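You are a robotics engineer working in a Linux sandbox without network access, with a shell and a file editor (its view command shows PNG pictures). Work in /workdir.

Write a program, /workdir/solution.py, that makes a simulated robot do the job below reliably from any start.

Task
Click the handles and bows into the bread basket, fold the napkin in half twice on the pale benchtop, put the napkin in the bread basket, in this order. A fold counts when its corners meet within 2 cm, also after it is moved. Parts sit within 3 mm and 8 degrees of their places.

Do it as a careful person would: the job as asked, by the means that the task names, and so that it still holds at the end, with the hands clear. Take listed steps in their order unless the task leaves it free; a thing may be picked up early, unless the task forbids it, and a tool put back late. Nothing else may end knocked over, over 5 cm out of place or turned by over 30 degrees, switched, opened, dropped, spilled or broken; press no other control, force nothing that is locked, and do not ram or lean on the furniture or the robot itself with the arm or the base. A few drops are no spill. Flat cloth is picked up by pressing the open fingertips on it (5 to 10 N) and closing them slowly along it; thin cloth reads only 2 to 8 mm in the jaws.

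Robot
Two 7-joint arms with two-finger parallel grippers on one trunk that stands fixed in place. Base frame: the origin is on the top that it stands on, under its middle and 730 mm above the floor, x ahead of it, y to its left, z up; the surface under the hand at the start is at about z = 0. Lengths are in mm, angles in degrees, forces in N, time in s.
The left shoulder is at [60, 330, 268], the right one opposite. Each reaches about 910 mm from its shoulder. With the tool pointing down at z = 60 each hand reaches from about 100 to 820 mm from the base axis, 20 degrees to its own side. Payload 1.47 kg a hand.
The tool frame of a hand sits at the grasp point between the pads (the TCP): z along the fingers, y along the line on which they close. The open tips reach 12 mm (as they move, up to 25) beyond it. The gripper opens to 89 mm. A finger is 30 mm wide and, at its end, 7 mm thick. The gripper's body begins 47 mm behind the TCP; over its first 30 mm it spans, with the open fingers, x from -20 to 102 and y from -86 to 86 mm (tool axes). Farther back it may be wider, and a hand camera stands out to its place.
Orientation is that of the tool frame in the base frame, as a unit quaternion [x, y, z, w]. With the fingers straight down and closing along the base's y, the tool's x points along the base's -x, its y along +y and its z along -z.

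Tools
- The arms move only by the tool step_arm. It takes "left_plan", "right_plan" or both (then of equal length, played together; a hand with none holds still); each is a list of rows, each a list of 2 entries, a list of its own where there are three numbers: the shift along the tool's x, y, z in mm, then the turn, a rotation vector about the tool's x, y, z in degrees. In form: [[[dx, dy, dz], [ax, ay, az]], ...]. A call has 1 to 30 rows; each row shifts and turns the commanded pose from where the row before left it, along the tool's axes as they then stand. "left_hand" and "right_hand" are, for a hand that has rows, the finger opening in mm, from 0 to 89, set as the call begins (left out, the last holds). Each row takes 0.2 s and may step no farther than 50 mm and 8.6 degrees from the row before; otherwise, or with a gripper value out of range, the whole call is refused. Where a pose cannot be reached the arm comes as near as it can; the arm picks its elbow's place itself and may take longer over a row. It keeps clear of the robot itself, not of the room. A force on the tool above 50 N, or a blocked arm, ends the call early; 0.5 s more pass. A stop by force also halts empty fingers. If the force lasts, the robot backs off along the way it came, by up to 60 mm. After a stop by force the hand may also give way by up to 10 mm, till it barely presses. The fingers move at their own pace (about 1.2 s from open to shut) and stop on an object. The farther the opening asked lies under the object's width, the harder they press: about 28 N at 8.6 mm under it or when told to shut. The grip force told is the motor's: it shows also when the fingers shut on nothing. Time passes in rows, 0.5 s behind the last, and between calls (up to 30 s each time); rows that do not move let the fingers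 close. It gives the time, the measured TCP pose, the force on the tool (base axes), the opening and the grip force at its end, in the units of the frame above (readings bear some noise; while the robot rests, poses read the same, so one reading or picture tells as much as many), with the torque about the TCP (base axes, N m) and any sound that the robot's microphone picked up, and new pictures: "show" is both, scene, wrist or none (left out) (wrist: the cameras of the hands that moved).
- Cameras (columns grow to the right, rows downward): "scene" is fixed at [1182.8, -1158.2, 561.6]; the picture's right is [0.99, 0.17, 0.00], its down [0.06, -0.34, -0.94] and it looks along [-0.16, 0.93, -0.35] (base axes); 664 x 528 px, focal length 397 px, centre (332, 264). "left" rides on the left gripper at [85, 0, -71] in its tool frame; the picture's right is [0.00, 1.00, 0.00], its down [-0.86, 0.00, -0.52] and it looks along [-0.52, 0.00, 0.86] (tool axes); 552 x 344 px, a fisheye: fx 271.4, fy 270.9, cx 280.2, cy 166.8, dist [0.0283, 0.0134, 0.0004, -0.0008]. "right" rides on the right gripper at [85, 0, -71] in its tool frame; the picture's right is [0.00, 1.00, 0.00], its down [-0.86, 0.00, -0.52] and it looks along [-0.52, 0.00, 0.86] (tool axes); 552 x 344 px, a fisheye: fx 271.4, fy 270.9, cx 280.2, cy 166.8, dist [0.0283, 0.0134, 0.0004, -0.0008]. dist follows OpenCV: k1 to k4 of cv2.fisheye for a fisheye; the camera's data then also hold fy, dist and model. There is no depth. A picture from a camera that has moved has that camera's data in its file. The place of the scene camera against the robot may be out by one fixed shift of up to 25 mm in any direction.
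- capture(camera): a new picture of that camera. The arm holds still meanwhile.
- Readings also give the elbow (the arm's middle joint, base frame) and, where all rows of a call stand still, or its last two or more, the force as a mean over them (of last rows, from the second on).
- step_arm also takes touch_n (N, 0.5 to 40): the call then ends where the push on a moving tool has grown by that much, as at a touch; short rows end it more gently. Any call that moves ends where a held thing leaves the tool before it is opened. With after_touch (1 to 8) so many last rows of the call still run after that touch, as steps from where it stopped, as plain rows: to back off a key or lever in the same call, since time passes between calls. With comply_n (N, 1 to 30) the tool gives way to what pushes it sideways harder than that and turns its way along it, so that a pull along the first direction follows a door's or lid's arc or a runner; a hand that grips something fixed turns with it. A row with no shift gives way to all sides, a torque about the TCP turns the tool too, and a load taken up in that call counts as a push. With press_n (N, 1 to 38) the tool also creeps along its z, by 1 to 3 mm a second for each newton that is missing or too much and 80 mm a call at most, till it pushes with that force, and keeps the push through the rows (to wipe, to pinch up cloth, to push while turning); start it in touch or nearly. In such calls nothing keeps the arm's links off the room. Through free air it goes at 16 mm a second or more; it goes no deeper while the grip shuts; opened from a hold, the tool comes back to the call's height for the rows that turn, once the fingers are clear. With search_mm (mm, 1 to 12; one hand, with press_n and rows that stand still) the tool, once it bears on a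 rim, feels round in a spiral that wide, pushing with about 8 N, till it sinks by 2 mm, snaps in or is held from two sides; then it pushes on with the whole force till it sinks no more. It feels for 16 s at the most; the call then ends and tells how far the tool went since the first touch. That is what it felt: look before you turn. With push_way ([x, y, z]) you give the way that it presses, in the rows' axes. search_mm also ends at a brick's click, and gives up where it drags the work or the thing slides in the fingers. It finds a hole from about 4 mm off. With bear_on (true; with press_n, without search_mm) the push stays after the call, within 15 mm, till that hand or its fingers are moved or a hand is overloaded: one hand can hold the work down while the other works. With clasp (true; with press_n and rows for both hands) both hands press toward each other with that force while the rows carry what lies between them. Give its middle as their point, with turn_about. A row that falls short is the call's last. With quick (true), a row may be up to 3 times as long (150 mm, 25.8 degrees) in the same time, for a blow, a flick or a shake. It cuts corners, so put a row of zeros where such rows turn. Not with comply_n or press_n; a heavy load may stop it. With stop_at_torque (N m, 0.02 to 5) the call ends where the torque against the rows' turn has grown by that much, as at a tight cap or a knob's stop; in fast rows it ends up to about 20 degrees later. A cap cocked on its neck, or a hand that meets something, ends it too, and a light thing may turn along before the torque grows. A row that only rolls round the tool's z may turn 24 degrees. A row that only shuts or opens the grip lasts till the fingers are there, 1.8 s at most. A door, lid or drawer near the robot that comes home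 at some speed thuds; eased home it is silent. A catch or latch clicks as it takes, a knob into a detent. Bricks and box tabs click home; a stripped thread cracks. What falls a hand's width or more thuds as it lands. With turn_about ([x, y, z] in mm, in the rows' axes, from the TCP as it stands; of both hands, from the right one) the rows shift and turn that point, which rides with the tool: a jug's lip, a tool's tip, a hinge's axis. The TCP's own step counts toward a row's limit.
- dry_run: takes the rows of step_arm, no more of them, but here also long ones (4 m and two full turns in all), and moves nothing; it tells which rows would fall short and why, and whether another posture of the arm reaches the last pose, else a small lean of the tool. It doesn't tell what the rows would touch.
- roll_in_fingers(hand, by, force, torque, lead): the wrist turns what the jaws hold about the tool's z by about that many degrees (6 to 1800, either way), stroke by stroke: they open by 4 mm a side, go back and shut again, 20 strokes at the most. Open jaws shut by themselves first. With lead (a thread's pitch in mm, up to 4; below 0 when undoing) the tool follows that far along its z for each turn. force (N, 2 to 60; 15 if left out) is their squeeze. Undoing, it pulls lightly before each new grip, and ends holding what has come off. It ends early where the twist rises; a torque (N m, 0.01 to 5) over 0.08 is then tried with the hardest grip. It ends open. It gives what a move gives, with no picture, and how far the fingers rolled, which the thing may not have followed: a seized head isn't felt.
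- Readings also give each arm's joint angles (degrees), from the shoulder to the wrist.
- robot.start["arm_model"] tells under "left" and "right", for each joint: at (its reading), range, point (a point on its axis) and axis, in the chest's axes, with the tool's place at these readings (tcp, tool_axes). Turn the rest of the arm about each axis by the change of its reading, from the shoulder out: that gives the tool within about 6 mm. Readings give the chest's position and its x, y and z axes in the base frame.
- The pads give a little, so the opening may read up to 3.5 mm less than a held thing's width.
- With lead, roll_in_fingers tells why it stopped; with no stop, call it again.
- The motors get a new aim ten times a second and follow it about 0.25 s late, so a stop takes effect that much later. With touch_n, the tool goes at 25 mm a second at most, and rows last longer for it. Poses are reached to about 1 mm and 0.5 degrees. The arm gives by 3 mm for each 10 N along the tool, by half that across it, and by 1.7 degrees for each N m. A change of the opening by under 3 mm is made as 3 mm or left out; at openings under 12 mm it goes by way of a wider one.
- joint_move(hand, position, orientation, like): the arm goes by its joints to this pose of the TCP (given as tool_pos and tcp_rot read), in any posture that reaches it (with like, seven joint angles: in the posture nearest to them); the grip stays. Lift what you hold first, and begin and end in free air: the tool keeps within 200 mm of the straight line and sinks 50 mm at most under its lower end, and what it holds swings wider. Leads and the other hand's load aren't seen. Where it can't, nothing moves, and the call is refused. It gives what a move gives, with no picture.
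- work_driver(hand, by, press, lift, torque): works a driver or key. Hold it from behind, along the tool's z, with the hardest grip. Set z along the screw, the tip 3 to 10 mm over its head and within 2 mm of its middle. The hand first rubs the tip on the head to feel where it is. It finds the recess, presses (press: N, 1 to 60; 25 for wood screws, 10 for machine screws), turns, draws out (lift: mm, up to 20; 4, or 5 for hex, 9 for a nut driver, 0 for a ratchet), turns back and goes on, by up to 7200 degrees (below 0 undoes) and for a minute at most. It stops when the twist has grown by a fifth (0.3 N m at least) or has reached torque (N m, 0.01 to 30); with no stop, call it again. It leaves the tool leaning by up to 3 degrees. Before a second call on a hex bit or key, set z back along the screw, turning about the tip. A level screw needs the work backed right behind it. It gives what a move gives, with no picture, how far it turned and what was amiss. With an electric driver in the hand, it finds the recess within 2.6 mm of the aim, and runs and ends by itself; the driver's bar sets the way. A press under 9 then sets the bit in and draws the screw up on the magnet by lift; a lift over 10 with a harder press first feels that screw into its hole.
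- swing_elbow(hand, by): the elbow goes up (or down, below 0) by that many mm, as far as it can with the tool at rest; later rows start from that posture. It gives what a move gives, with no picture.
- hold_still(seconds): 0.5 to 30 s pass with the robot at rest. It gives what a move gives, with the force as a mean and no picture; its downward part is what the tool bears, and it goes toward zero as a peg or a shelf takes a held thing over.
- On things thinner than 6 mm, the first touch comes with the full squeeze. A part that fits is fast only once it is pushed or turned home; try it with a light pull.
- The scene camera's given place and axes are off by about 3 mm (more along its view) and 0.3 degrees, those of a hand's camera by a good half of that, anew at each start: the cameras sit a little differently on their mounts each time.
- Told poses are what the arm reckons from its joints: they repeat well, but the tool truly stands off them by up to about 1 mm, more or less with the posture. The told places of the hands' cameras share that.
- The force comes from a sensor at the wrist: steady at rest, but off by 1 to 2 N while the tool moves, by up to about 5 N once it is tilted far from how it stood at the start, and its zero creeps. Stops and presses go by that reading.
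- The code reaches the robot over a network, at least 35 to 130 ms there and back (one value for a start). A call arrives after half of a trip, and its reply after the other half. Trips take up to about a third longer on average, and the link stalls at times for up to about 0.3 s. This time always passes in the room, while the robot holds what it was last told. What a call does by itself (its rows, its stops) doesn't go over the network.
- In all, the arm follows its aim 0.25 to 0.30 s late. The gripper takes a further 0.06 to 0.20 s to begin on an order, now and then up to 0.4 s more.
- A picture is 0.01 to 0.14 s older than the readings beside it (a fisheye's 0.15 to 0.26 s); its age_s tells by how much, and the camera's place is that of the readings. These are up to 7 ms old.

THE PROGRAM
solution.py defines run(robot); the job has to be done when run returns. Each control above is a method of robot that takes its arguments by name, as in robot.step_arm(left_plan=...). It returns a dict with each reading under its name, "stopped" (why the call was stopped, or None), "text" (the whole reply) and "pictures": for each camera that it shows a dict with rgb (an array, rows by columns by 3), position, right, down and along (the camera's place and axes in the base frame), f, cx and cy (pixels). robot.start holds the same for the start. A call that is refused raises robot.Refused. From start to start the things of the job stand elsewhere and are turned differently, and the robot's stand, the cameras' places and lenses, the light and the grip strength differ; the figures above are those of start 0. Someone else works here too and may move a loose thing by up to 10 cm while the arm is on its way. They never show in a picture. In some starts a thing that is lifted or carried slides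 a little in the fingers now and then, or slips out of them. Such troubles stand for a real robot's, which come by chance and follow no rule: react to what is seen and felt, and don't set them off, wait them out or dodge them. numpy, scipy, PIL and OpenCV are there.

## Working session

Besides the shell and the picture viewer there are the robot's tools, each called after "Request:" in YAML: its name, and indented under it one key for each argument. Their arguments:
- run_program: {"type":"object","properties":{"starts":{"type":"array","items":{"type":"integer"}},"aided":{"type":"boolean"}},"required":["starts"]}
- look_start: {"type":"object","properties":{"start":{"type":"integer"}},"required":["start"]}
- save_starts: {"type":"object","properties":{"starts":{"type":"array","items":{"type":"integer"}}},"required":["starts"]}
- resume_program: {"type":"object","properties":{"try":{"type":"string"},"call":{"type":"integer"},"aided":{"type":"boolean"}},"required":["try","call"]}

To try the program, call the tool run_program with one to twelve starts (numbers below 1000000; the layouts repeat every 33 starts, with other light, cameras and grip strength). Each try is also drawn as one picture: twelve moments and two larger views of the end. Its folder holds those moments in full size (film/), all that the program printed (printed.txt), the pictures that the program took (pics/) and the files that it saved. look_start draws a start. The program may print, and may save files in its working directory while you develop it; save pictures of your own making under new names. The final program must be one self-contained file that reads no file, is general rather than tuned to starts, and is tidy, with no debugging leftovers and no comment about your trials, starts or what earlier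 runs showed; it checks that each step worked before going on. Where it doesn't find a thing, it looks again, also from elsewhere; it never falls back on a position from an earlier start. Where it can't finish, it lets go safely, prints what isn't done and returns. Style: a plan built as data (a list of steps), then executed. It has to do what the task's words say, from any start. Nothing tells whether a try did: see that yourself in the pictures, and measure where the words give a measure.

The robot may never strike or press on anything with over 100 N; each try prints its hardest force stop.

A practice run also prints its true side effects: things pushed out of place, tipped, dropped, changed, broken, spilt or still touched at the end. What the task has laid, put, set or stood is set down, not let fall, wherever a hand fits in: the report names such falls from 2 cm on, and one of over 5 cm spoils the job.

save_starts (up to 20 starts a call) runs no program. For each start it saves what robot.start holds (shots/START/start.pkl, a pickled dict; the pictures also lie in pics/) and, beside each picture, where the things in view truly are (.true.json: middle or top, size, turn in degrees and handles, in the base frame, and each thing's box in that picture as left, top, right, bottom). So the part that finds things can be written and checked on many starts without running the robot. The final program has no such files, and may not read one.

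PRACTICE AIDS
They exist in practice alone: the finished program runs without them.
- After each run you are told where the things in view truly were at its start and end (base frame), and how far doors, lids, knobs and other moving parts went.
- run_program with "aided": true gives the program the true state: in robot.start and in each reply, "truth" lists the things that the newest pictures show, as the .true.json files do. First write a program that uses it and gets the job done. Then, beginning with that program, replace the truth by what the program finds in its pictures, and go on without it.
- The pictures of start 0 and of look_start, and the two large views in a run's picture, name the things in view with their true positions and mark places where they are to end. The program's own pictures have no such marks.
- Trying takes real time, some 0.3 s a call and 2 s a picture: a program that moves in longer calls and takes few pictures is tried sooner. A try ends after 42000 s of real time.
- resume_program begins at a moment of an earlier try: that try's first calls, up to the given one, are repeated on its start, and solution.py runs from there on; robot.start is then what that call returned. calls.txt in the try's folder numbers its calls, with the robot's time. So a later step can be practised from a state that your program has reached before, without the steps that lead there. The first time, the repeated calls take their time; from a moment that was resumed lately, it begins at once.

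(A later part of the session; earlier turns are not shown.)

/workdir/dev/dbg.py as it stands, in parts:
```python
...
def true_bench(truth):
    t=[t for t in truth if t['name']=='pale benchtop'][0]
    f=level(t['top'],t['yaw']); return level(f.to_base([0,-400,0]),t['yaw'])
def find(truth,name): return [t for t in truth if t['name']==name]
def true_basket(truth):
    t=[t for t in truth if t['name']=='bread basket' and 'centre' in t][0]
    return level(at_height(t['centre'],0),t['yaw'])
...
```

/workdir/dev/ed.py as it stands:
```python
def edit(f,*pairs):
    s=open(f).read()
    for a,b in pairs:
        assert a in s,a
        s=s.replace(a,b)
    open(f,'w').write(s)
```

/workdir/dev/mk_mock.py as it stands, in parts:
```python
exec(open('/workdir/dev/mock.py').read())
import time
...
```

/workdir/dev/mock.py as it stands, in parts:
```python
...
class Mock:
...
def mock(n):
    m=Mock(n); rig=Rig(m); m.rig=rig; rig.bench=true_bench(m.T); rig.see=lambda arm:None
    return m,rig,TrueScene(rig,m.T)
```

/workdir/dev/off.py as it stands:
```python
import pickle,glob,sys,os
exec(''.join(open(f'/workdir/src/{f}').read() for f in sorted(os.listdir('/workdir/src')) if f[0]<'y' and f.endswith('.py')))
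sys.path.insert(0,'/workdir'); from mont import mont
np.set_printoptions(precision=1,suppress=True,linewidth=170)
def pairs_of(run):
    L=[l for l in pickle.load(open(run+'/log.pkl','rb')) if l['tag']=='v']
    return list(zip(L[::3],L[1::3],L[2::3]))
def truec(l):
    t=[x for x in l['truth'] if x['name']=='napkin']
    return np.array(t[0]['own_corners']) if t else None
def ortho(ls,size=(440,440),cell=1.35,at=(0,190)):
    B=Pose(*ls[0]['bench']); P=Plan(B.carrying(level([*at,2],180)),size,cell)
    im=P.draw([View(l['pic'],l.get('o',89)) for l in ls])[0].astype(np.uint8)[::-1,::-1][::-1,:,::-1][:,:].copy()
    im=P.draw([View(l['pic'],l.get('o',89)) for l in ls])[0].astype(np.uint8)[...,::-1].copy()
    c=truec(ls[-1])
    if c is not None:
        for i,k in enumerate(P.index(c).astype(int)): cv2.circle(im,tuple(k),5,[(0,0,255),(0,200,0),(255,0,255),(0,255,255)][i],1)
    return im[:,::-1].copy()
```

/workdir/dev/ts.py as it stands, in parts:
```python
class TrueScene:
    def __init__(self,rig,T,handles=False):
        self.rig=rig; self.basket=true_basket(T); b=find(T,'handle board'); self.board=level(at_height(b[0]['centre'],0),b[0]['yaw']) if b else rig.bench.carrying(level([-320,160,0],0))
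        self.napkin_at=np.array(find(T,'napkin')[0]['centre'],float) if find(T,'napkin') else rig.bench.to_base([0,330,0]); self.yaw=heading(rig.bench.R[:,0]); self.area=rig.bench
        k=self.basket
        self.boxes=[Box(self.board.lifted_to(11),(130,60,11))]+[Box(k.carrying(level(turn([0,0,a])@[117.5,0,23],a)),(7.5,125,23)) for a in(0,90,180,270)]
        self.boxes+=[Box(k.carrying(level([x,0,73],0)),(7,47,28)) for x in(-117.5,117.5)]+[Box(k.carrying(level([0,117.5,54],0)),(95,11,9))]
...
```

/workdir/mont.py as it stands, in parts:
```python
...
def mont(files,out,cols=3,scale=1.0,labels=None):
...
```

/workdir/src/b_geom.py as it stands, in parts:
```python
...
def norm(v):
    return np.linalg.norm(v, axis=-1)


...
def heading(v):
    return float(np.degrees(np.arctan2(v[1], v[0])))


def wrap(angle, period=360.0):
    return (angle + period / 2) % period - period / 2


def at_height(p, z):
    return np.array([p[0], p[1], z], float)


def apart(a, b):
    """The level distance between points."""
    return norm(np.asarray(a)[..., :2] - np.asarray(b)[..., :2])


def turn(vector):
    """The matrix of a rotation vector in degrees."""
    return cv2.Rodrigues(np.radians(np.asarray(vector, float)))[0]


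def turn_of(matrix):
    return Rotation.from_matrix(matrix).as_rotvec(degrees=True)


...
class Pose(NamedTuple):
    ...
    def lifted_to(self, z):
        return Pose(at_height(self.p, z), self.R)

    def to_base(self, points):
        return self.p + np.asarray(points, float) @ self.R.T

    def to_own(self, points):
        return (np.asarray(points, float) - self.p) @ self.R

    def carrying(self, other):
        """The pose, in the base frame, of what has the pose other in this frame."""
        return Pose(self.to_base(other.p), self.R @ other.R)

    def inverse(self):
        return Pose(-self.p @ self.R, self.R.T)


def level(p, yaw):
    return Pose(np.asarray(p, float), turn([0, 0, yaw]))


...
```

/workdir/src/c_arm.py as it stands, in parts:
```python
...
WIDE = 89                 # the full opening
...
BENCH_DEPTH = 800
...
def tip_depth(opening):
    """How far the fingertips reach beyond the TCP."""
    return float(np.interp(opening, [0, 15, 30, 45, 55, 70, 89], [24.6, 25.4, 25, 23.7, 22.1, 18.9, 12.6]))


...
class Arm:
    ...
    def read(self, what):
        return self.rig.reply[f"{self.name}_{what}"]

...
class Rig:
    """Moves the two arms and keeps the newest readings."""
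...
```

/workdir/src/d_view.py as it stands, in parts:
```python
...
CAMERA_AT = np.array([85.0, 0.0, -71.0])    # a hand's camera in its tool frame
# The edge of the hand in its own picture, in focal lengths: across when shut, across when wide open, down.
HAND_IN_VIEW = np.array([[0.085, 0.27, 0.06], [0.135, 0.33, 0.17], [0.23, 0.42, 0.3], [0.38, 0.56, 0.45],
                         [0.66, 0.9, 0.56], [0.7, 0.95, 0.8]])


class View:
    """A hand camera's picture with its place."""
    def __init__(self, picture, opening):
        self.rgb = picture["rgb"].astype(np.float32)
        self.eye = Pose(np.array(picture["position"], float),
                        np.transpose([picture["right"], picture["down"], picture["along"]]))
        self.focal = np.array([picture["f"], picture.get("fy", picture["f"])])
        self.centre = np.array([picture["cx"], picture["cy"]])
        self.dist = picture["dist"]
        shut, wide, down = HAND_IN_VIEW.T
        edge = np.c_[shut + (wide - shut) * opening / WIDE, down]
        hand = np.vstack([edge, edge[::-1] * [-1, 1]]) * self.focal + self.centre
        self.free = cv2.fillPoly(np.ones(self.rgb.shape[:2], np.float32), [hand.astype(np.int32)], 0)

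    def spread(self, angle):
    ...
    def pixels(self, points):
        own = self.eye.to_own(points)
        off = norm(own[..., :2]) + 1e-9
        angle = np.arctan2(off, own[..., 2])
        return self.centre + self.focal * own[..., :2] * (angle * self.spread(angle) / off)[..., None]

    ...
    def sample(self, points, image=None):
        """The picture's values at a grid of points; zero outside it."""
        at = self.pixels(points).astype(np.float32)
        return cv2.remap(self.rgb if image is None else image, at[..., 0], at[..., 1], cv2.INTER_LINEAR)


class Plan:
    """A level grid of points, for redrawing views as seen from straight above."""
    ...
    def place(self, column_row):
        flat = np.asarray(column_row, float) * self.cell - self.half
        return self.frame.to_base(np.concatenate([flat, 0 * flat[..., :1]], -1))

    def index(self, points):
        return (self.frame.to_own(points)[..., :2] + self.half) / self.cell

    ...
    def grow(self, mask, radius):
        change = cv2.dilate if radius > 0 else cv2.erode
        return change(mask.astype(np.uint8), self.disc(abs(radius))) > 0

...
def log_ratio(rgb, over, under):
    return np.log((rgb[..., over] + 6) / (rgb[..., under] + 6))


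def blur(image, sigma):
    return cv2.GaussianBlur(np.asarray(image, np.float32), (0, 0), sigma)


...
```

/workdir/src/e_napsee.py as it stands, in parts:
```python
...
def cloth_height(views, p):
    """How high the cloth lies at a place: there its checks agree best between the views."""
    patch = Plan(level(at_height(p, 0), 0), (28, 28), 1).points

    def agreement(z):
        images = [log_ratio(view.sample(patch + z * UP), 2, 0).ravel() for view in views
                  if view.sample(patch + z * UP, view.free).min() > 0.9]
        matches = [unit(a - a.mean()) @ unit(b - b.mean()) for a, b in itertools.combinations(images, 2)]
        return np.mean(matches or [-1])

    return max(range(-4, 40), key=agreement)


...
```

View /tmp/m.png

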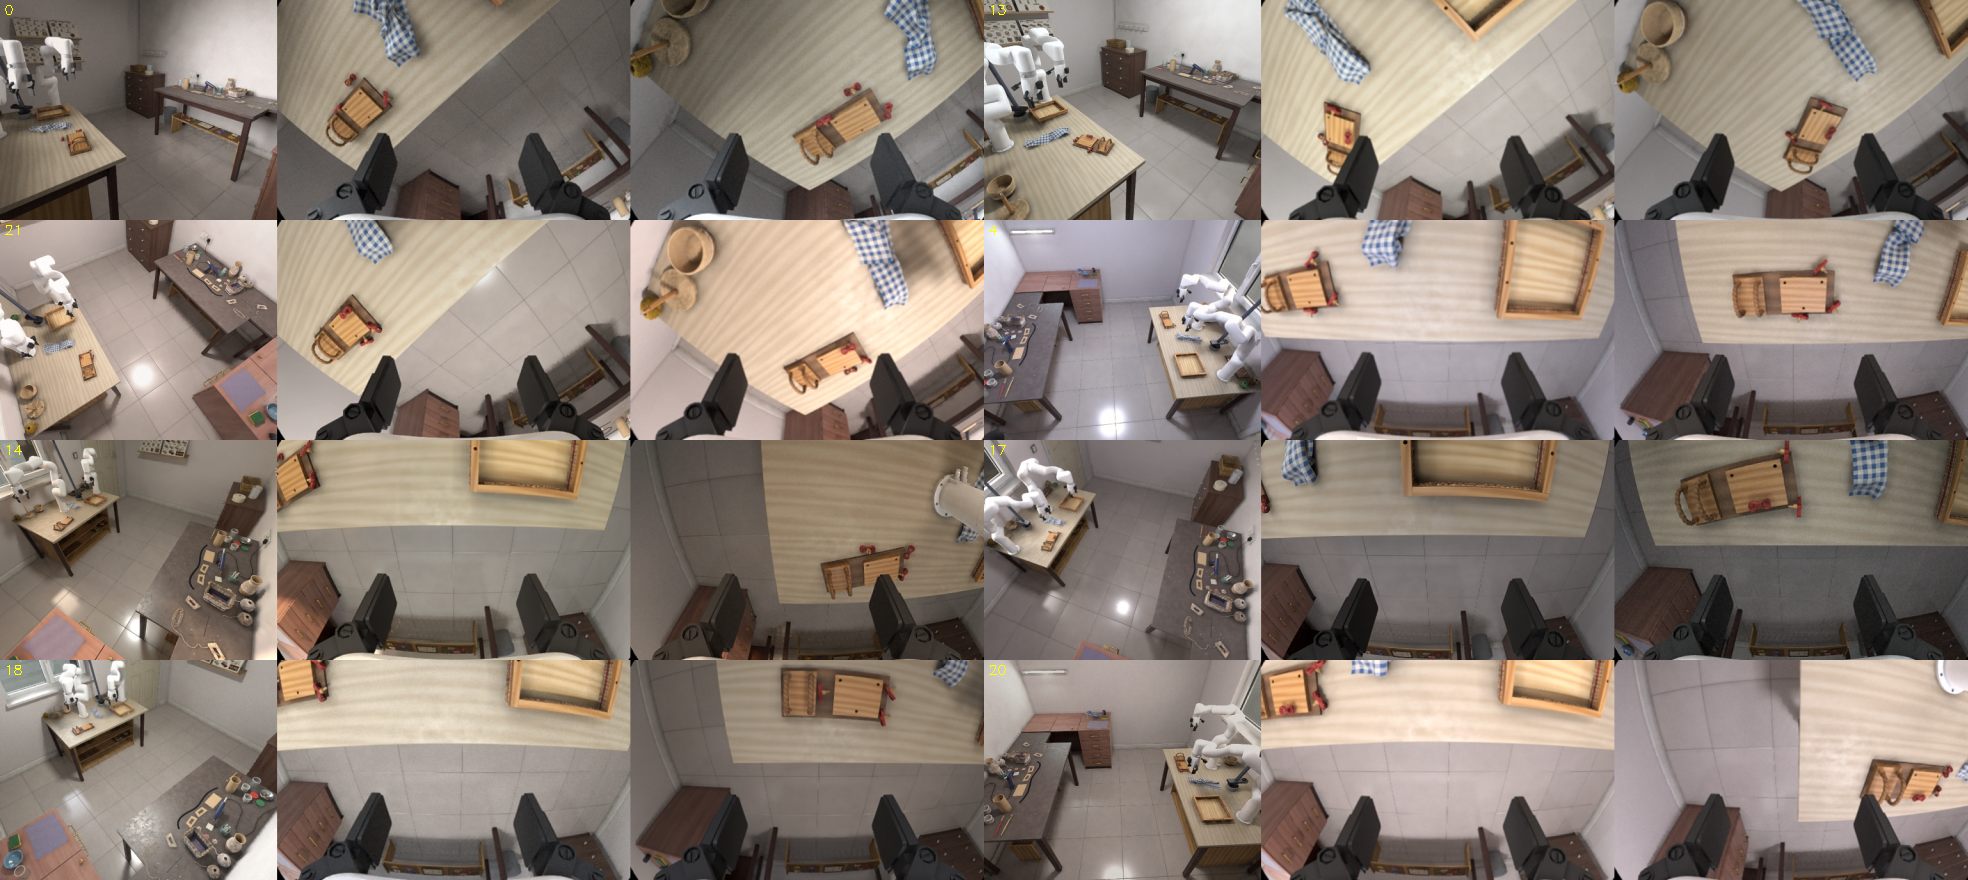

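```bash
cd /workdir; cat > /tmp/a.py <<'E'
exec(open('/workdir/dev/mock.py').read())
ims=[];labs=[]
def grid(im,P,step=10):
    for k in np.arange(-200,201,step):
        c,r=P.index(P.frame.to_base([k,k,0])).round().astype(int)
        col=(0,255,0) if k==0 else (255,255,0)
        L=14 if k%50==0 else 6
        cv2.line(im,(c,0),(c,L),col,1); cv2.line(im,(0,r),(L,r),col,1)
    return im
for r in ('013_start3','013_start17'):
    L=pickle.load(open(f'/workdir/runs/{r}/log.pkl','rb'))
    l=[l for l in L if l['tag']=='board'][0]; b=find(l['truth'],'handle board')[0]
    for z in (22,):
        P=Plan(level(at_height(b['centre'],z),b['yaw']),(300,160),1/3); v=View(l['pic'],89)
        im=v.sample(P.points); w=log_ratio(im,0,2)
        ims.append(grid(im.astype(np.uint8)[...,::-1].copy(),P)); ims.append(grid(cv2.cvtColor(((w+0.1)*170).clip(0,255).astype(np.uint8),cv2.COLOR_GRAY2BGR),P)); labs+=[r,'w']
        for name,prof,ax in (('x',w[200:280].mean(0),0),('y bow',w[:,600:700].mean(1),1),('y handle',w[:,180:220].mean(1),1)):
            g=np.gradient(ndimage.gaussian_filter1d(prof,3)); pk=[i for i in range(1,len(g)-1) if abs(g[i])>0.012 and abs(g[i])>=abs(g[i-1]) and abs(g[i])>abs(g[i+1])]
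            print(r,name,[(round(i/3-P.half[ax],1),round(float(g[i]),3)) for i in pk])
mont(ims,'/tmp/m.png',2,1,labs)
E
python3 /tmp/a.py | sed 's/np.float64//g'
```

```text
013_start3 x [((-136.0), 0.033), ((-46.0), -0.029), ((-10.0), 0.015), ((108.3), -0.012), ((123.0), -0.018), ((128.3), 0.026), ((148.0), -0.025)]
013_start3 y bow [((-58.3), 0.017), ((-50.7), 0.013), ((48.0), -0.018), ((55.0), -0.021)]
013_start3 y handle [((-57.0), 0.026), ((55.0), -0.028)]
013_start17 x [((-136.3), 0.032), ((-46.3), -0.027), ((-10.0), 0.018), ((108.0), -0.013), ((122.7), -0.023)]
013_start17 y bow [((-56.0), 0.018), ((-47.7), 0.024), ((-43.7), 0.02), ((-26.0), -0.013), ((50.0), -0.013), ((57.0), -0.022)]
013_start17 y handle [((-55.7), 0.031), ((57.0), -0.025)]
```

View /tmp/m.png

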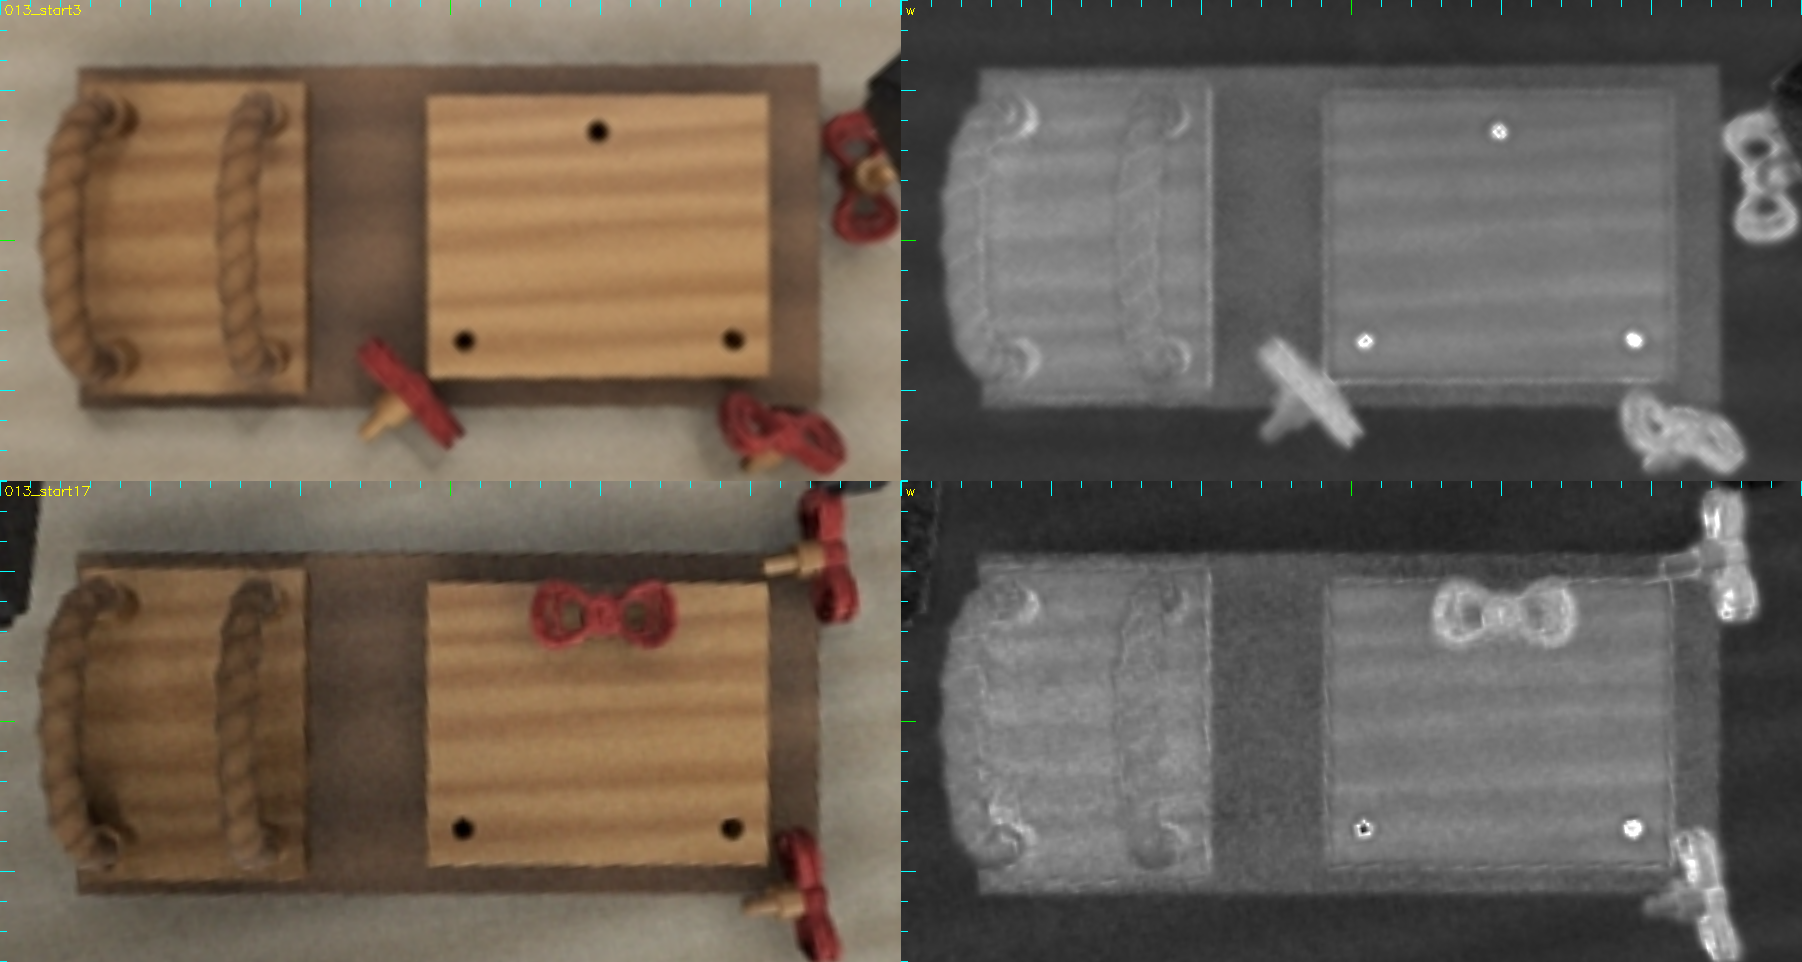

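```bash
cd /workdir; cat > src/f_things.py <<'E'
# ---------------------------------------------------------------- seeing bench, board and basket

def outline(x0, x1, y0, y1, z, warmer, brighter):
    """Points on a level rectangle: place, inward normal, and how warmth and brightness rise toward the inside."""
    xs, ys = (np.linspace(a + 4, b - 4, int((b - a) / 5)) for a, b in ((x0, x1), (y0, y1)))
    return np.array([(x, y, z, 0, n, 0, warmer, brighter) for y, n in ((y0, 1), (y1, -1)) for x in xs]
                    + [(x, y, z, n, 0, 0, warmer, brighter) for x, n in ((x0, 1), (x1, -1)) for y in ys])


RIM, RIM_Z = 117.5, 46     # from the basket's middle to the middle of its rim, and the rim's height
BENCH_EDGES = outline(-615, 615, 0, BENCH_DEPTH, 0, 1, 0.3)
BENCH_EDGES = BENCH_EDGES[BENCH_EDGES[:, 1] < 450]
BOARD_EDGES = np.vstack([outline(-130, 130, -60, 60, 7, 0.8, -0.5), outline(-7, 107, -47, 47, 22, 0.3, 1),
                         outline(-122, -48, -52, 52, 22, 0.2, 0.6)])
BASKET_EDGES = np.vstack([outline(-125, 125, -125, 125, RIM_Z, 1, 0), outline(-110, 110, -110, 110, RIM_Z, 0, -0.5)])
HOLES = np.array([(x, y, RIM_Z) for x in (-RIM, RIM) for y in (-40, 40)] + [(x, RIM, RIM_Z) for x in (-70, 0, 70)])


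def agreement(views, edges, pose, reach):
    """How well the views show some edges at a pose, from -1 to 1; what no view shows counts nothing."""
    total = weight = 0
    for view in views:
        points = pose.to_base([edges[:, :3] + reach * edges[:, 3:6], edges[:, :3] - reach * edges[:, 3:6]])
        inside, outside = view.sample(points, view.tones)
        seen = view.sample(points, view.free).min(0)
        total, weight = total + seen * (np.tanh((inside - outside) / 0.2) * edges[:, 6:]).sum(1), weight + seen
    return (total / np.maximum(weight, 1)).sum() / np.abs(edges[:, 6:]).sum()


def locate(views, edges, frame, size, yaws):
    """The pose, within a patch of the bench, at which the views show some edges best, and how well they do."""
    plan = Plan(frame.lifted_to(edges[:, 2].mean()), size, 4)
    slopes, weight = 0, 0
    for view in views:
        seen = plan.grow(view.sample(plan.points, view.free) > 0.99, -12)[..., None]
        down, across = np.gradient(blur(view.sample(plan.points, view.tones), 1.2), axis=(0, 1))
        slopes, weight = slopes + seen * np.tanh(np.dstack([across, down]) / 0.06), weight + seen
    reach = int(norm(edges[:, :2]).max() / plan.cell) + 2
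    slopes = np.pad(slopes / np.maximum(weight, 1), [(reach, reach)] * 2 + [(0, 0)]).astype(np.float32)
    matches = []
    for yaw in yaws:
        R, model = turn([0, 0, yaw]), np.zeros((2 * reach + 1, 2 * reach + 1, 4), np.float32)
        column, row = (edges[:, :3] @ R.T / plan.cell + reach).round().astype(int).T[:2]
        np.add.at(model, (row, column), ((edges[:, 3:6] @ R.T)[:, :2, None] * edges[:, None, 6:]).reshape(-1, 4))
        matches.append((*cv2.minMaxLoc(cv2.matchTemplate(slopes, model, cv2.TM_CCORR))[1::2], yaw))
    _, at, yaw = max(matches)
    x = np.r_[plan.place(at)[:2], yaw + heading(frame.R[:, 0])]
    for step in (5, 1.5):
        x = optimize.minimize(lambda x: -agreement(views, edges, level([*x[:2], 0], x[2]), step), x, method="Nelder-Mead",
                              options=dict(initial_simplex=x + step * np.eye(4, 3) * [1, 1, 0.4], xatol=0.03)).x
    pose = level([*x[:2], 0], x[2])
    return pose, agreement(views, edges, pose, 3)


def dark_spot(views, p):
    """The darkest small spot near a point of the basket's rim, and how much darker it is than the rim round it."""
    plan = Plan(level(p, 0), (24, 24), 0.25)
    images = [view.sample(plan.points, view.tones)[..., 1] for view in views if view.sample(plan.points, view.free).min() > 0.99]
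    if not images:
        return p, 0
    image = np.mean(images, 0)
    depth = np.where(apart(plan.points, p) < 3.5, blur(image, 14) - blur(image, 6), -1)
    return plan.points[np.unravel_index(depth.argmax(), depth.shape)], depth.max()


E
python3 - <<'E'
exec(open('/workdir/dev/ed.py').read())
edit('src/d_view.py',('''        self.dist = picture["dist"]
''','''        self.dist = picture["dist"]
        self.tones = np.dstack([log_ratio(self.rgb, 0, 2), np.log(self.rgb.mean(-1) + 6)])      # warmth and brightness
'''))
edit('src/e_napsee.py',('def agreement(z):','def likeness(z):'),('key=agreement','key=likeness'))
E
cat > /tmp/a.py <<'E'
exec(open('/workdir/dev/mock.py').read())
import time
for n in range(33):
    m=Mock(n); B=true_bench(m.T); t=time.time()
    views=[View(m.start['pictures'][c],89) for c in('left','right')]
    P,s=locate(views,BENCH_EDGES,level([450,0,0],90),(1100,700),np.arange(-60,61,1.5))
    print(n,B.to_own(P.p)[:2],'%.1f %.2f  %.1fs'%(wrap(heading(P.R[:,0])-heading(B.R[:,0])),s,time.time()-t),end=' | ' if n%3<2 else '\n')
E
python3 /tmp/a.py
```

```text
0 [264.3  -5.2] -0.4 0.11  2.9s | 1 [262.  -3.] 0.4 0.13  3.0s | 2 [159.9  52.1] -5.3 0.09  2.7s
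3 [254.6  -5.7] -0.7 0.12  3.0s | 4 [-130.3    0.9] 0.1 0.31  2.8s | 5 [330.8  -0.1] 0.2 0.19  2.9s
6 [315.4  -3.7] 0.0 0.16  2.8s | 7 [273.9  -0.3] -0.5 0.18  2.7s | 8 [265.5  -2.7] -0.1 0.13  2.7s
9 [139.2  85.6] -2.1 0.12  2.6s | 10 [  8.4 611.4] -90.1 0.12  2.7s | 11 [243.1  -0.3] 0.0 0.09  2.6s
12 [285.5  -1.3] 0.1 0.13  2.6s | 13 [613.6  -8.6] -1.2 0.09  2.9s | 14 [-4.4 -1.2] -0.1 0.32  2.7s
15 [-383.2   94.7] -5.7 0.11  2.7s | 16 [272.4  -2.4] -0.2 0.12  2.7s | 17 [ 4.5 -4.1] -0.2 0.38  2.6s
18 [-134.1   -0.8] -0.0 0.24  2.6s | 19 [-0.1 -2.2] -0.1 0.30  2.6s | 20 [-119.2   -0.8] -0.2 0.24  2.5s
21 [ 199.7 -138.2] -91.3 0.06  2.7s | 22 [-2.8 -4.9] -0.4 0.37  2.7s | 23 [373.   -1.8] 0.0 0.10  2.6s
24 [349.9  -1.8] -0.3 0.11  2.6s | 25 [249.5  -3.6] -0.4 0.12  2.6s | 26 [147.5  87.1] -2.2 0.14  2.6s
27 [240.7  -4.8] -0.6 0.13  2.6s | 28 [406.   -1.4] -0.0 0.16  2.7s | 29 [ 3. -2.] 0.1 0.31  2.7s
30 [-2.6 -2.8] -0.0 0.27  2.7s | 31 [345.7   1.9] -0.0 0.13  2.7s | 32 [184.9  -2.3] 0.0 0.26  2.7s
```

```bash
cd /workdir; cat > /tmp/a.py <<'E'
exec(open('/workdir/dev/mock.py').read())
ims=[];labs=[]
for n in (0,2,9,21):
    m=Mock(n); B=true_bench(m.T)
    for c in('left','right'):
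        v=View(m.start['pictures'][c],89); P=Plan(B.carrying(level([0,100,0],0)),(1500,700),3)
        t=v.sample(P.points,v.tones); f=v.sample(P.points,v.free)
        ims.append(np.hstack([v.sample(P.points).astype(np.uint8)[...,::-1],cv2.cvtColor((((t[...,0]+0.2)*250).clip(0,255)*f).astype(np.uint8),cv2.COLOR_GRAY2BGR)])); labs.append(f'{n}{c}')
mont(ims,'/tmp/m.png',2,0.95,labs)
E
python3 /tmp/a.py
```

```text
(no output)
```

View /tmp/m.png

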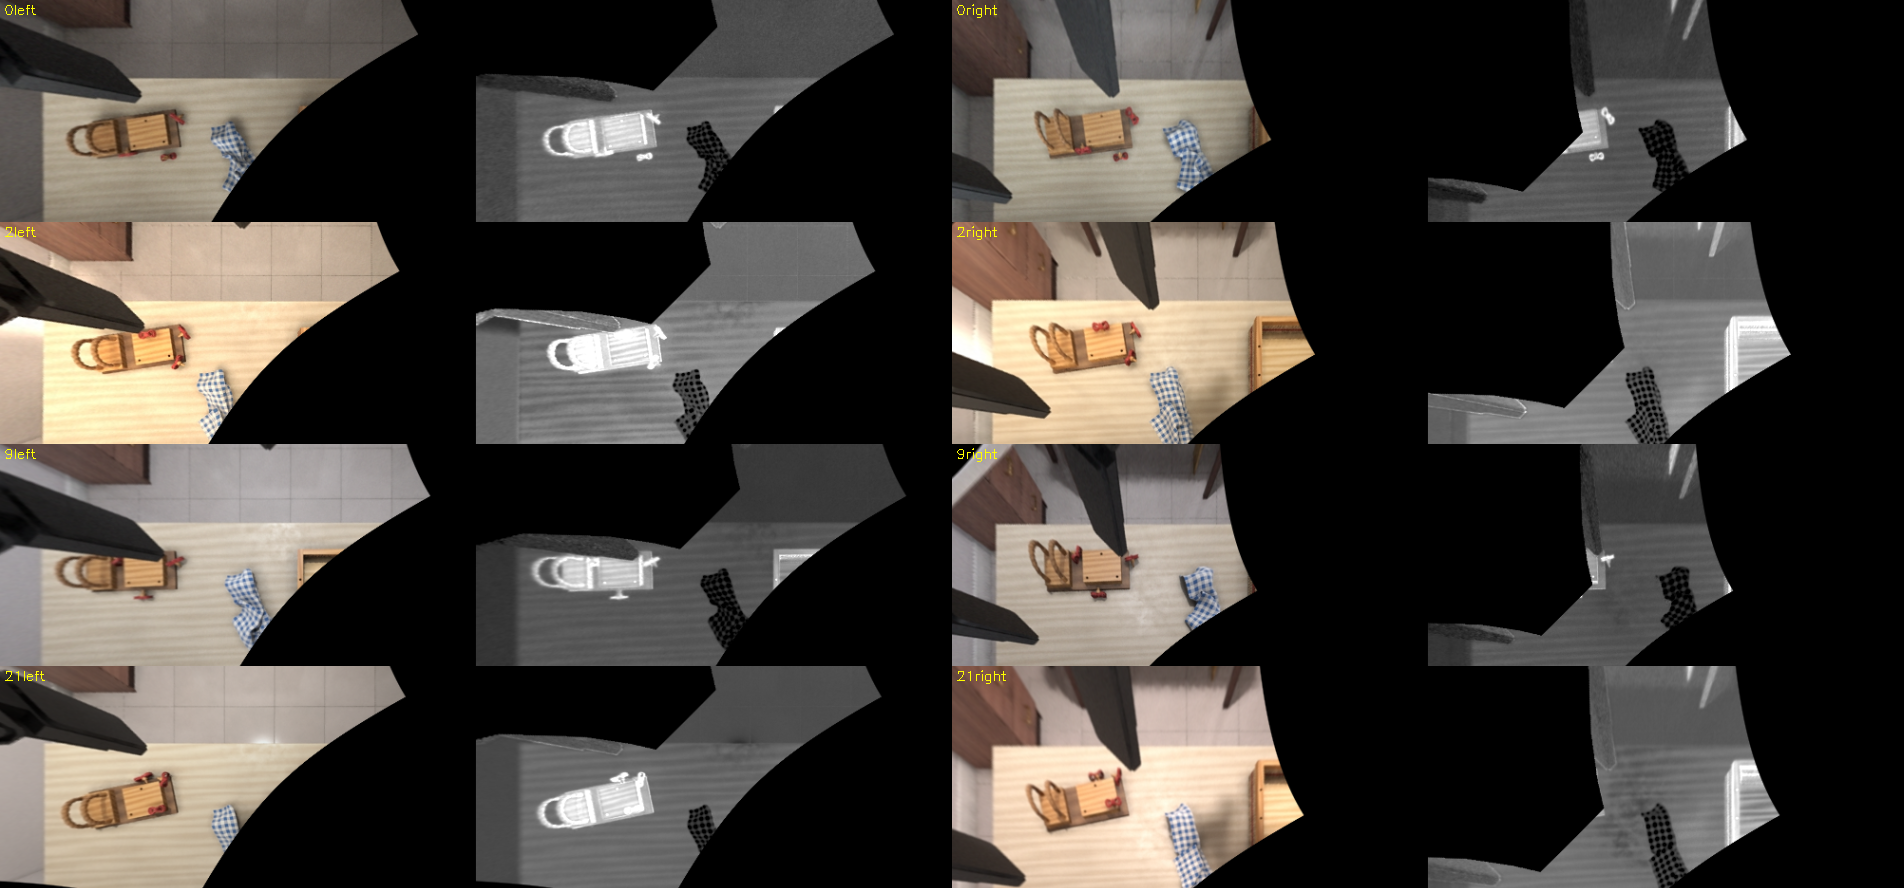

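```bash
cd /workdir; python3 - <<'E'
exec(open('/workdir/dev/ed.py').read())
edit('src/d_view.py',('''# The edge of the hand in its own picture, in focal lengths: across when shut, across when wide open, down.
HAND_IN_VIEW = np.array([[0.085, 0.27, 0.06], [0.135, 0.33, 0.17], [0.23, 0.42, 0.3], [0.38, 0.56, 0.45],
                         [0.66, 0.9, 0.56], [0.7, 0.95, 0.8]])
''','''CAMERA = Pose(CAMERA_AT, np.array([[0, -0.857, -0.515], [1, 0, 0], [0, -0.515, 0.857]]))
'''),('log_ratio(self.rgb, 0, 2)','log_ratio(self.rgb, 1, 2)'),
('''        shut, wide, down = HAND_IN_VIEW.T
        edge = np.c_[shut + (wide - shut) * opening / WIDE, down]
        hand = np.vstack([edge, edge[::-1] * [-1, 1]]) * self.focal + self.centre
        self.free = cv2.fillPoly(np.ones(self.rgb.shape[:2], np.float32), [hand.astype(np.int32)], 0)
''','''        self.free = np.ones(self.rgb.shape[:2], np.float32)      # where the hand itself isn't in the way
        half, tip, tool = opening / 2, tip_depth(opening), self.eye.carrying(CAMERA.inverse())
        finger = [(x, y, z) for x in (-16, 16) for y, z in ((half, tip), (half + 8, tip), (half, -40), (half + 28, -25))]
        knuckle = [(x, y, z) for x in (-22, 22) for y, z in ((half, -28), (half + 30, -25), (0, -47), (56 + opening / 3, -50), (0, -70))]
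        for part, side in itertools.product((finger, knuckle), (1, -1)):
            hull = cv2.convexHull(self.pixels(tool.to_base(np.multiply(part, [1, side, 1]))).astype(np.int32))
            cv2.polylines(cv2.fillPoly(self.free, [hull], 0), [hull], True, 0, 10)
'''))
E
cat > /tmp/a.py <<'E'
exec(open('/workdir/dev/mock.py').read())
ims=[];labs=[]
m=Mock(2); L=pickle.load(open('/workdir/runs/057_start17/log.pkl','rb'))
for pic,o in [(m.start['pictures']['left'],89),(L[0]['pic'],L[0]['o'])]:
    v=View(pic,o); im=pic['rgb'][...,::-1].copy(); cs=cv2.findContours((v.free<0.5).astype(np.uint8),cv2.RETR_LIST,cv2.CHAIN_APPROX_NONE)[0]; cv2.drawContours(im,cs,-1,(0,255,0),1); ims.append(im); labs.append(str(o))
mont(ims,'/tmp/m.png',2,1.3,labs)
for n in range(33):
    m=Mock(n); B=true_bench(m.T); t=time.time()
    views=[View(m.start['pictures'][c],89) for c in('left','right')]
    P,s=locate(views,BENCH_EDGES,level([450,0,0],90),(1900,1300),np.arange(-60,61,2))
    print(n,B.to_own(P.p)[:2],'%.1f %.2f  %.1fs'%(wrap(heading(P.R[:,0])-heading(B.R[:,0])),s,time.time()-t),end=' | ' if n%3<2 else '\n')
E
python3 /tmp/a.py
```

```text
0 [-2.8 -3.8] -0.2 0.19  2.3s | 1 [-9.5 -2.7] -0.2 0.20  2.4s | 2 [-2.9 -1.7] -0.0 0.17  2.4s
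3 [-7.5 -3.4] -0.3 0.16  2.3s | 4 [-2.9  0.5] 0.0 0.33  2.4s | 5 [-4.8 -1.2] 0.2 0.25  2.3s
6 [-2.7 -3.7] 0.0 0.21  2.2s | 7 [-7.3  1.1] -0.3 0.22  2.1s | 8 [-3.9 -2. ] -0.1 0.21  2.1s
9 [ 1.  -1.7] -0.2 0.18  2.1s | 10 [-4.4 -4.3] 0.1 0.22  2.1s | 11 [-0.8 -0.1] -0.1 0.16  2.3s
12 [ 0.2 -1.3] 0.0 0.22  2.3s | 13 [-4.2 -1. ] -0.2 0.20  2.2s | 14 [-7.4 -1.1] -0.1 0.35  2.2s
15 [-3.5 -2.1] 0.1 0.16  2.2s | 16 [-0.8 -0.8] -0.4 0.16  2.3s | 17 [ 3.9 -3.9] -0.2 0.35  2.3s
18 [-5.9 -0.9] 0.0 0.27  2.1s | 19 [-0.3 -2.1] -0.1 0.28  1.9s | 20 [-5.4 -1. ] -0.2 0.31  1.9s
21 [-1.3 -6.6] -0.2 0.12  2.3s | 22 [-3.5 -4.7] -0.4 0.33  2.6s | 23 [-1.8 -1.8] 0.0 0.16  2.4s
24 [-2.4  0.3] -0.3 0.19  2.4s | 25 [ 1.5 -4.3] 0.1 0.18  2.4s | 26 [-2.  1.] -0.1 0.17  2.5s
27 [-3.5 -4.3] -0.2 0.20  2.6s | 28 [-4.7  0.2] -0.4 0.22  2.6s | 29 [ 3.  -1.9] 0.1 0.27  2.7s
30 [-3.5 -1.8] -0.2 0.33  2.8s | 31 [0.5 2.2] 0.0 0.21  2.5s | 32 [-3.7 -2.2] 0.0 0.32  2.4s
```

View /tmp/m.png

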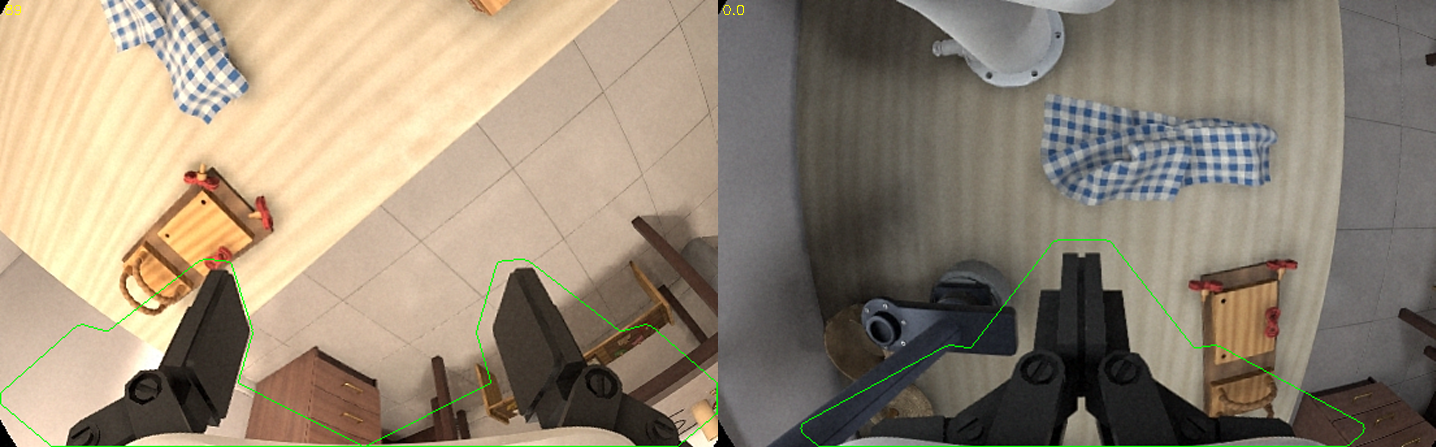

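```bash
cd /workdir; python3 - <<'E'
exec(open('/workdir/dev/ed.py').read())
edit('src/d_view.py',('(half + 28, -25))]','(half + 20, -25))]'),('(half + 30, -25), (0, -47), (56 + opening / 3, -50)','(half + 20, -30), (0, -50), (52 + opening / 3, -58)'))
E
cat > /tmp/a.py <<'E'
exec(open('/workdir/dev/mock.py').read())
for r in sorted(glob.glob('/workdir/runs/01[23]_*')):
    L=pickle.load(open(r+'/log.pkl','rb')); s=r[-11:]
    for l in L:
        if l['tag'] not in('board','basket'): continue
        v=View(l['pic'],89); t=time.time()
        if l['tag']=='board':
            b=find(l['truth'],'handle board')[0]; T=level(at_height(b['centre'],0),b['yaw'])
            P,sc=locate([v],BOARD_EDGES,level(T.p+[40,-30,0],0),(600,600),np.arange(0,360,4))
            s+=f" | bd {T.to_own(P.p)[:2]} {wrap(heading(P.R[:,0])-b['yaw']):.1f} {sc:.2f}"
            s+=' (%.2f)'%locate([v],BASKET_EDGES,level(T.p+[40,-30,0],0),(600,600),np.arange(0,90,4))[1]
        else:
            T=true_basket(l['truth'])
            P,sc=locate([v],BASKET_EDGES,level(T.p+[40,-30,0],heading(T.R[:,0])),(600,600),np.arange(-45,45,4))
            s+=f" | bk {T.to_own(P.p)[:2]} {wrap(heading(P.R[:,0])-heading(T.R[:,0])):.1f} {sc:.2f}"
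            sp=[dark_spot([v],p) for p in P.to_base(HOLES)]
            s+=' holes'+str(np.mean([T.to_own(p)[:2]-h[:2] for (p,d),h in zip(sp,HOLES)],0))+'%.2f'%min(d for p,d in sp)+' no %.2f'%max(dark_spot([v],p)[1] for p in P.to_base(HOLES[4:]*[1,-1,1]))
            s+=' (%.2f)'%locate([v],BOARD_EDGES,level(T.p+[40,-30,0],0),(600,600),np.arange(0,360,4))[1]
    print(s,'%.1fs'%(time.time()-t))
E
python3 /tmp/a.py
```

```text
/012_start1 | bd [-1.8  0.5] 0.5 0.63 (0.15) | bd [-1.8  0.4] 0.4 0.61 (0.15) | bk [-1.5 -0.3] 0.1 0.65 holes[-2.2  0.5]0.00 no 0.02 (0.21) 0.8s
012_start13 | bd [-0.4 -0.3] 0.4 0.60 (0.12) | bd [ 0.8 -1.1] 0.6 0.67 (0.17) | bk [1.  0.7] 0.2 0.70 holes[ 0.8 -0.2]0.00 no 0.02 (0.25) 0.7s
012_start14 | bd [ 1.2 -3.6] -0.1 0.63 (0.16) | bd [-0.4 -3.3] -0.5 0.62 (0.13) | bk [2.7 1. ] -0.2 0.73 holes[2.3 1.2]0.63 no 0.03 (0.30) 0.8s
012_start19 | bd [ 1.7 -3.5] -0.1 0.63 (0.11) | bd [ 1.  -2.7] -0.1 0.61 (0.14) 0.8s
012_start21 | bd [-0.1 -2.2] 0.3 0.62 (0.12) | bd [-0.9 -1.9] 0.1 0.58 (0.11) | bk [ 2.1 -0.3] 0.0 0.68 holes[ 1.7 -0.5]0.00 no 0.02 (0.23) 0.7s
/012_start4 | bd [ 1.3 -2.1] 0.8 0.63 (0.19) | bd [-0.5 -1.6] 0.4 0.59 (0.18) | bk [ 2.6 -0.8] 0.2 0.73 holes[ 2.2 -0.7]0.53 no 0.02 (0.24) 0.8s
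013_start14 | bd [-2.1  1.2] -0.4 0.62 (0.11) | bd [ 0.4 -3.9] -0.5 0.64 (0.13) 0.8s
013_start17 | bd [4.6 0.6] -0.3 0.39 (0.12) | bd [ 2.8 -2. ] -0.1 0.58 (0.12) | bk [-2.5 -1.2] 0.1 0.67 holes[-2.8 -0.6]0.00 no 0.02 (0.27) 0.8s
013_start18 | bd [ 1.7 -0.5] 0.3 0.64 (0.08) | bd [3.4 0.4] 0.3 0.58 (0.13) 0.7s
/013_start2 | bd [ 2.  -1.3] 0.5 0.63 (0.13) | bd [ 0.5 -1.4] 0.3 0.65 (0.14) | bk [-1.7  0.8] 0.2 0.69 holes[-1.9 -0.6]0.00 no 0.00 (0.27) 0.8s
013_start20 | bd [-0.4  0.7] -0.4 0.61 (0.12) | bd [ 2.5 -0.1] 0.1 0.59 (0.13) | bk [2.1 0.5] -0.0 0.71 holes[1.6 0.4]0.51 no 0.02 (0.22) 0.7s
013_start22 | bd [-0.8 -0.4] -0.9 0.64 (0.13) | bd [ 3.  -2.2] -0.9 0.64 (0.11) | bk [-1.4 -3.7] -0.2 0.68 holes[-1.5 -3.4]0.00 no 0.03 (0.27) 0.7s
013_start26 | bd [-0.8 -4.8] 0.3 0.67 (0.12) | bd [-2.2 -4.5] -0.0 0.69 (0.11) | bk [2.2 1.6] -0.0 0.67 holes[1.9 2.4]0.00 no 0.01 (0.25) 0.7s
013_start29 | bd [-2.   0.3] -0.3 0.61 (0.15) | bd [-0.8  0.9] -0.4 0.66 (0.13) | bk [-0.2  2.5] -0.1 0.67 holes[-0.4  2.1]0.00 no 0.02 (0.23) 0.8s
/013_start3 | bd [-0.1 -1.1] 0.0 0.62 (0.10) | bd [-1.  -1.3] -0.4 0.65 (0.11) | bk [-2.4  1.5] 0.3 0.71 holes[-2.6  0.6]0.00 no 0.00 (0.24) 0.7s
/013_start5 | bd [ 2.5 -0.2] 0.1 0.61 (0.12) | bd [ 1.5 -0.5] -0.4 0.60 (0.11) | bk [-1.7  0.6] 0.3 0.73 holes[-2.1  0.3]0.00 no 0.00 (0.24) 0.7s
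/013_start6 | bd [ 0.8 -0. ] 0.2 0.63 (0.15) | bd [0.3 0.1] 0.2 0.60 (0.13) | bk [-0.8 -0.9] -0.0 0.75 holes[-1.  -1.4]0.00 no 0.00 (0.23) 0.7s
/013_start7 | bd [ 2.4 -6.7] 0.6 0.62 (0.16) | bd [ 1.5 -4.5] 0.2 0.63 (0.12) | bk [-2.1  2.3] 0.0 0.71 holes[-2.2  1.4]0.00 no 0.00 (0.25) 0.7s
```

```bash
cd /workdir; cat > /tmp/a.py <<'E'
exec(open('/workdir/dev/mock.py').read())
# redraw start pictures on the tool plane x=+15 (the fingers' face toward the camera)
ims=[];labs=[];A=[]
y,z=np.meshgrid(np.arange(-85,85,0.125),np.arange(25,-45,-0.125)); pts=np.dstack([0*y+15,y,z])
for n in range(33):
    m=Mock(n); rig=Rig(m)
    for arm in rig.arms:
        v=View(m.start['pictures'][arm.name],89); C=arm.pose.inverse().carrying(v.eye)
        if n<3: print(C.p,turn_of(CAMERA.R.T@C.R),v.focal,v.centre,m.start['pictures'][arm.name]['age_s'] if 'age_s' in m.start['pictures'][arm.name] else '')
        im=v.sample(arm.pose.to_base(pts)); A.append(np.log(im.mean(-1)+6))
        if n in(7,2) and arm.name=='right': ims.append((255*(im/255)**0.6).astype(np.uint8)[...,::-1].copy()); labs.append(str(n))
M=np.mean(A,0); ims.append(((M-2.8)*110).clip(0,255).astype(np.uint8)); labs.append('mean')
np.save('/tmp/fing.npy',np.array(A))
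mont(ims,'/tmp/m.png',1,1,labs)
E
python3 /tmp/a.py
```

```text
[ 84.8   1.4 -69.9] [-0.1  0.  -0.1] [271.4 270.9] [280.2 166.8] 0.197
[ 84.9  -0.8 -69.9] [-0.1  0.1 -0. ] [271.4 270.9] [280.2 166.8] 0.237
[ 84.9   1.1 -70.2] [-0.1 -0.1 -0. ] [271.4 270.9] [280.2 166.8] 0.244
[ 85.   -0.5 -70.3] [-0.1 -0.1  0. ] [271.4 270.9] [280.2 166.8] 0.165
[ 84.3  -1.  -70.2] [-0.1  0.   0. ] [271.4 270.9] [280.2 166.8] 0.172
[ 85.4   0.2 -70.3] [-0.1  0.1 -0. ] [271.4 270.9] [280.2 166.8] 0.246
```

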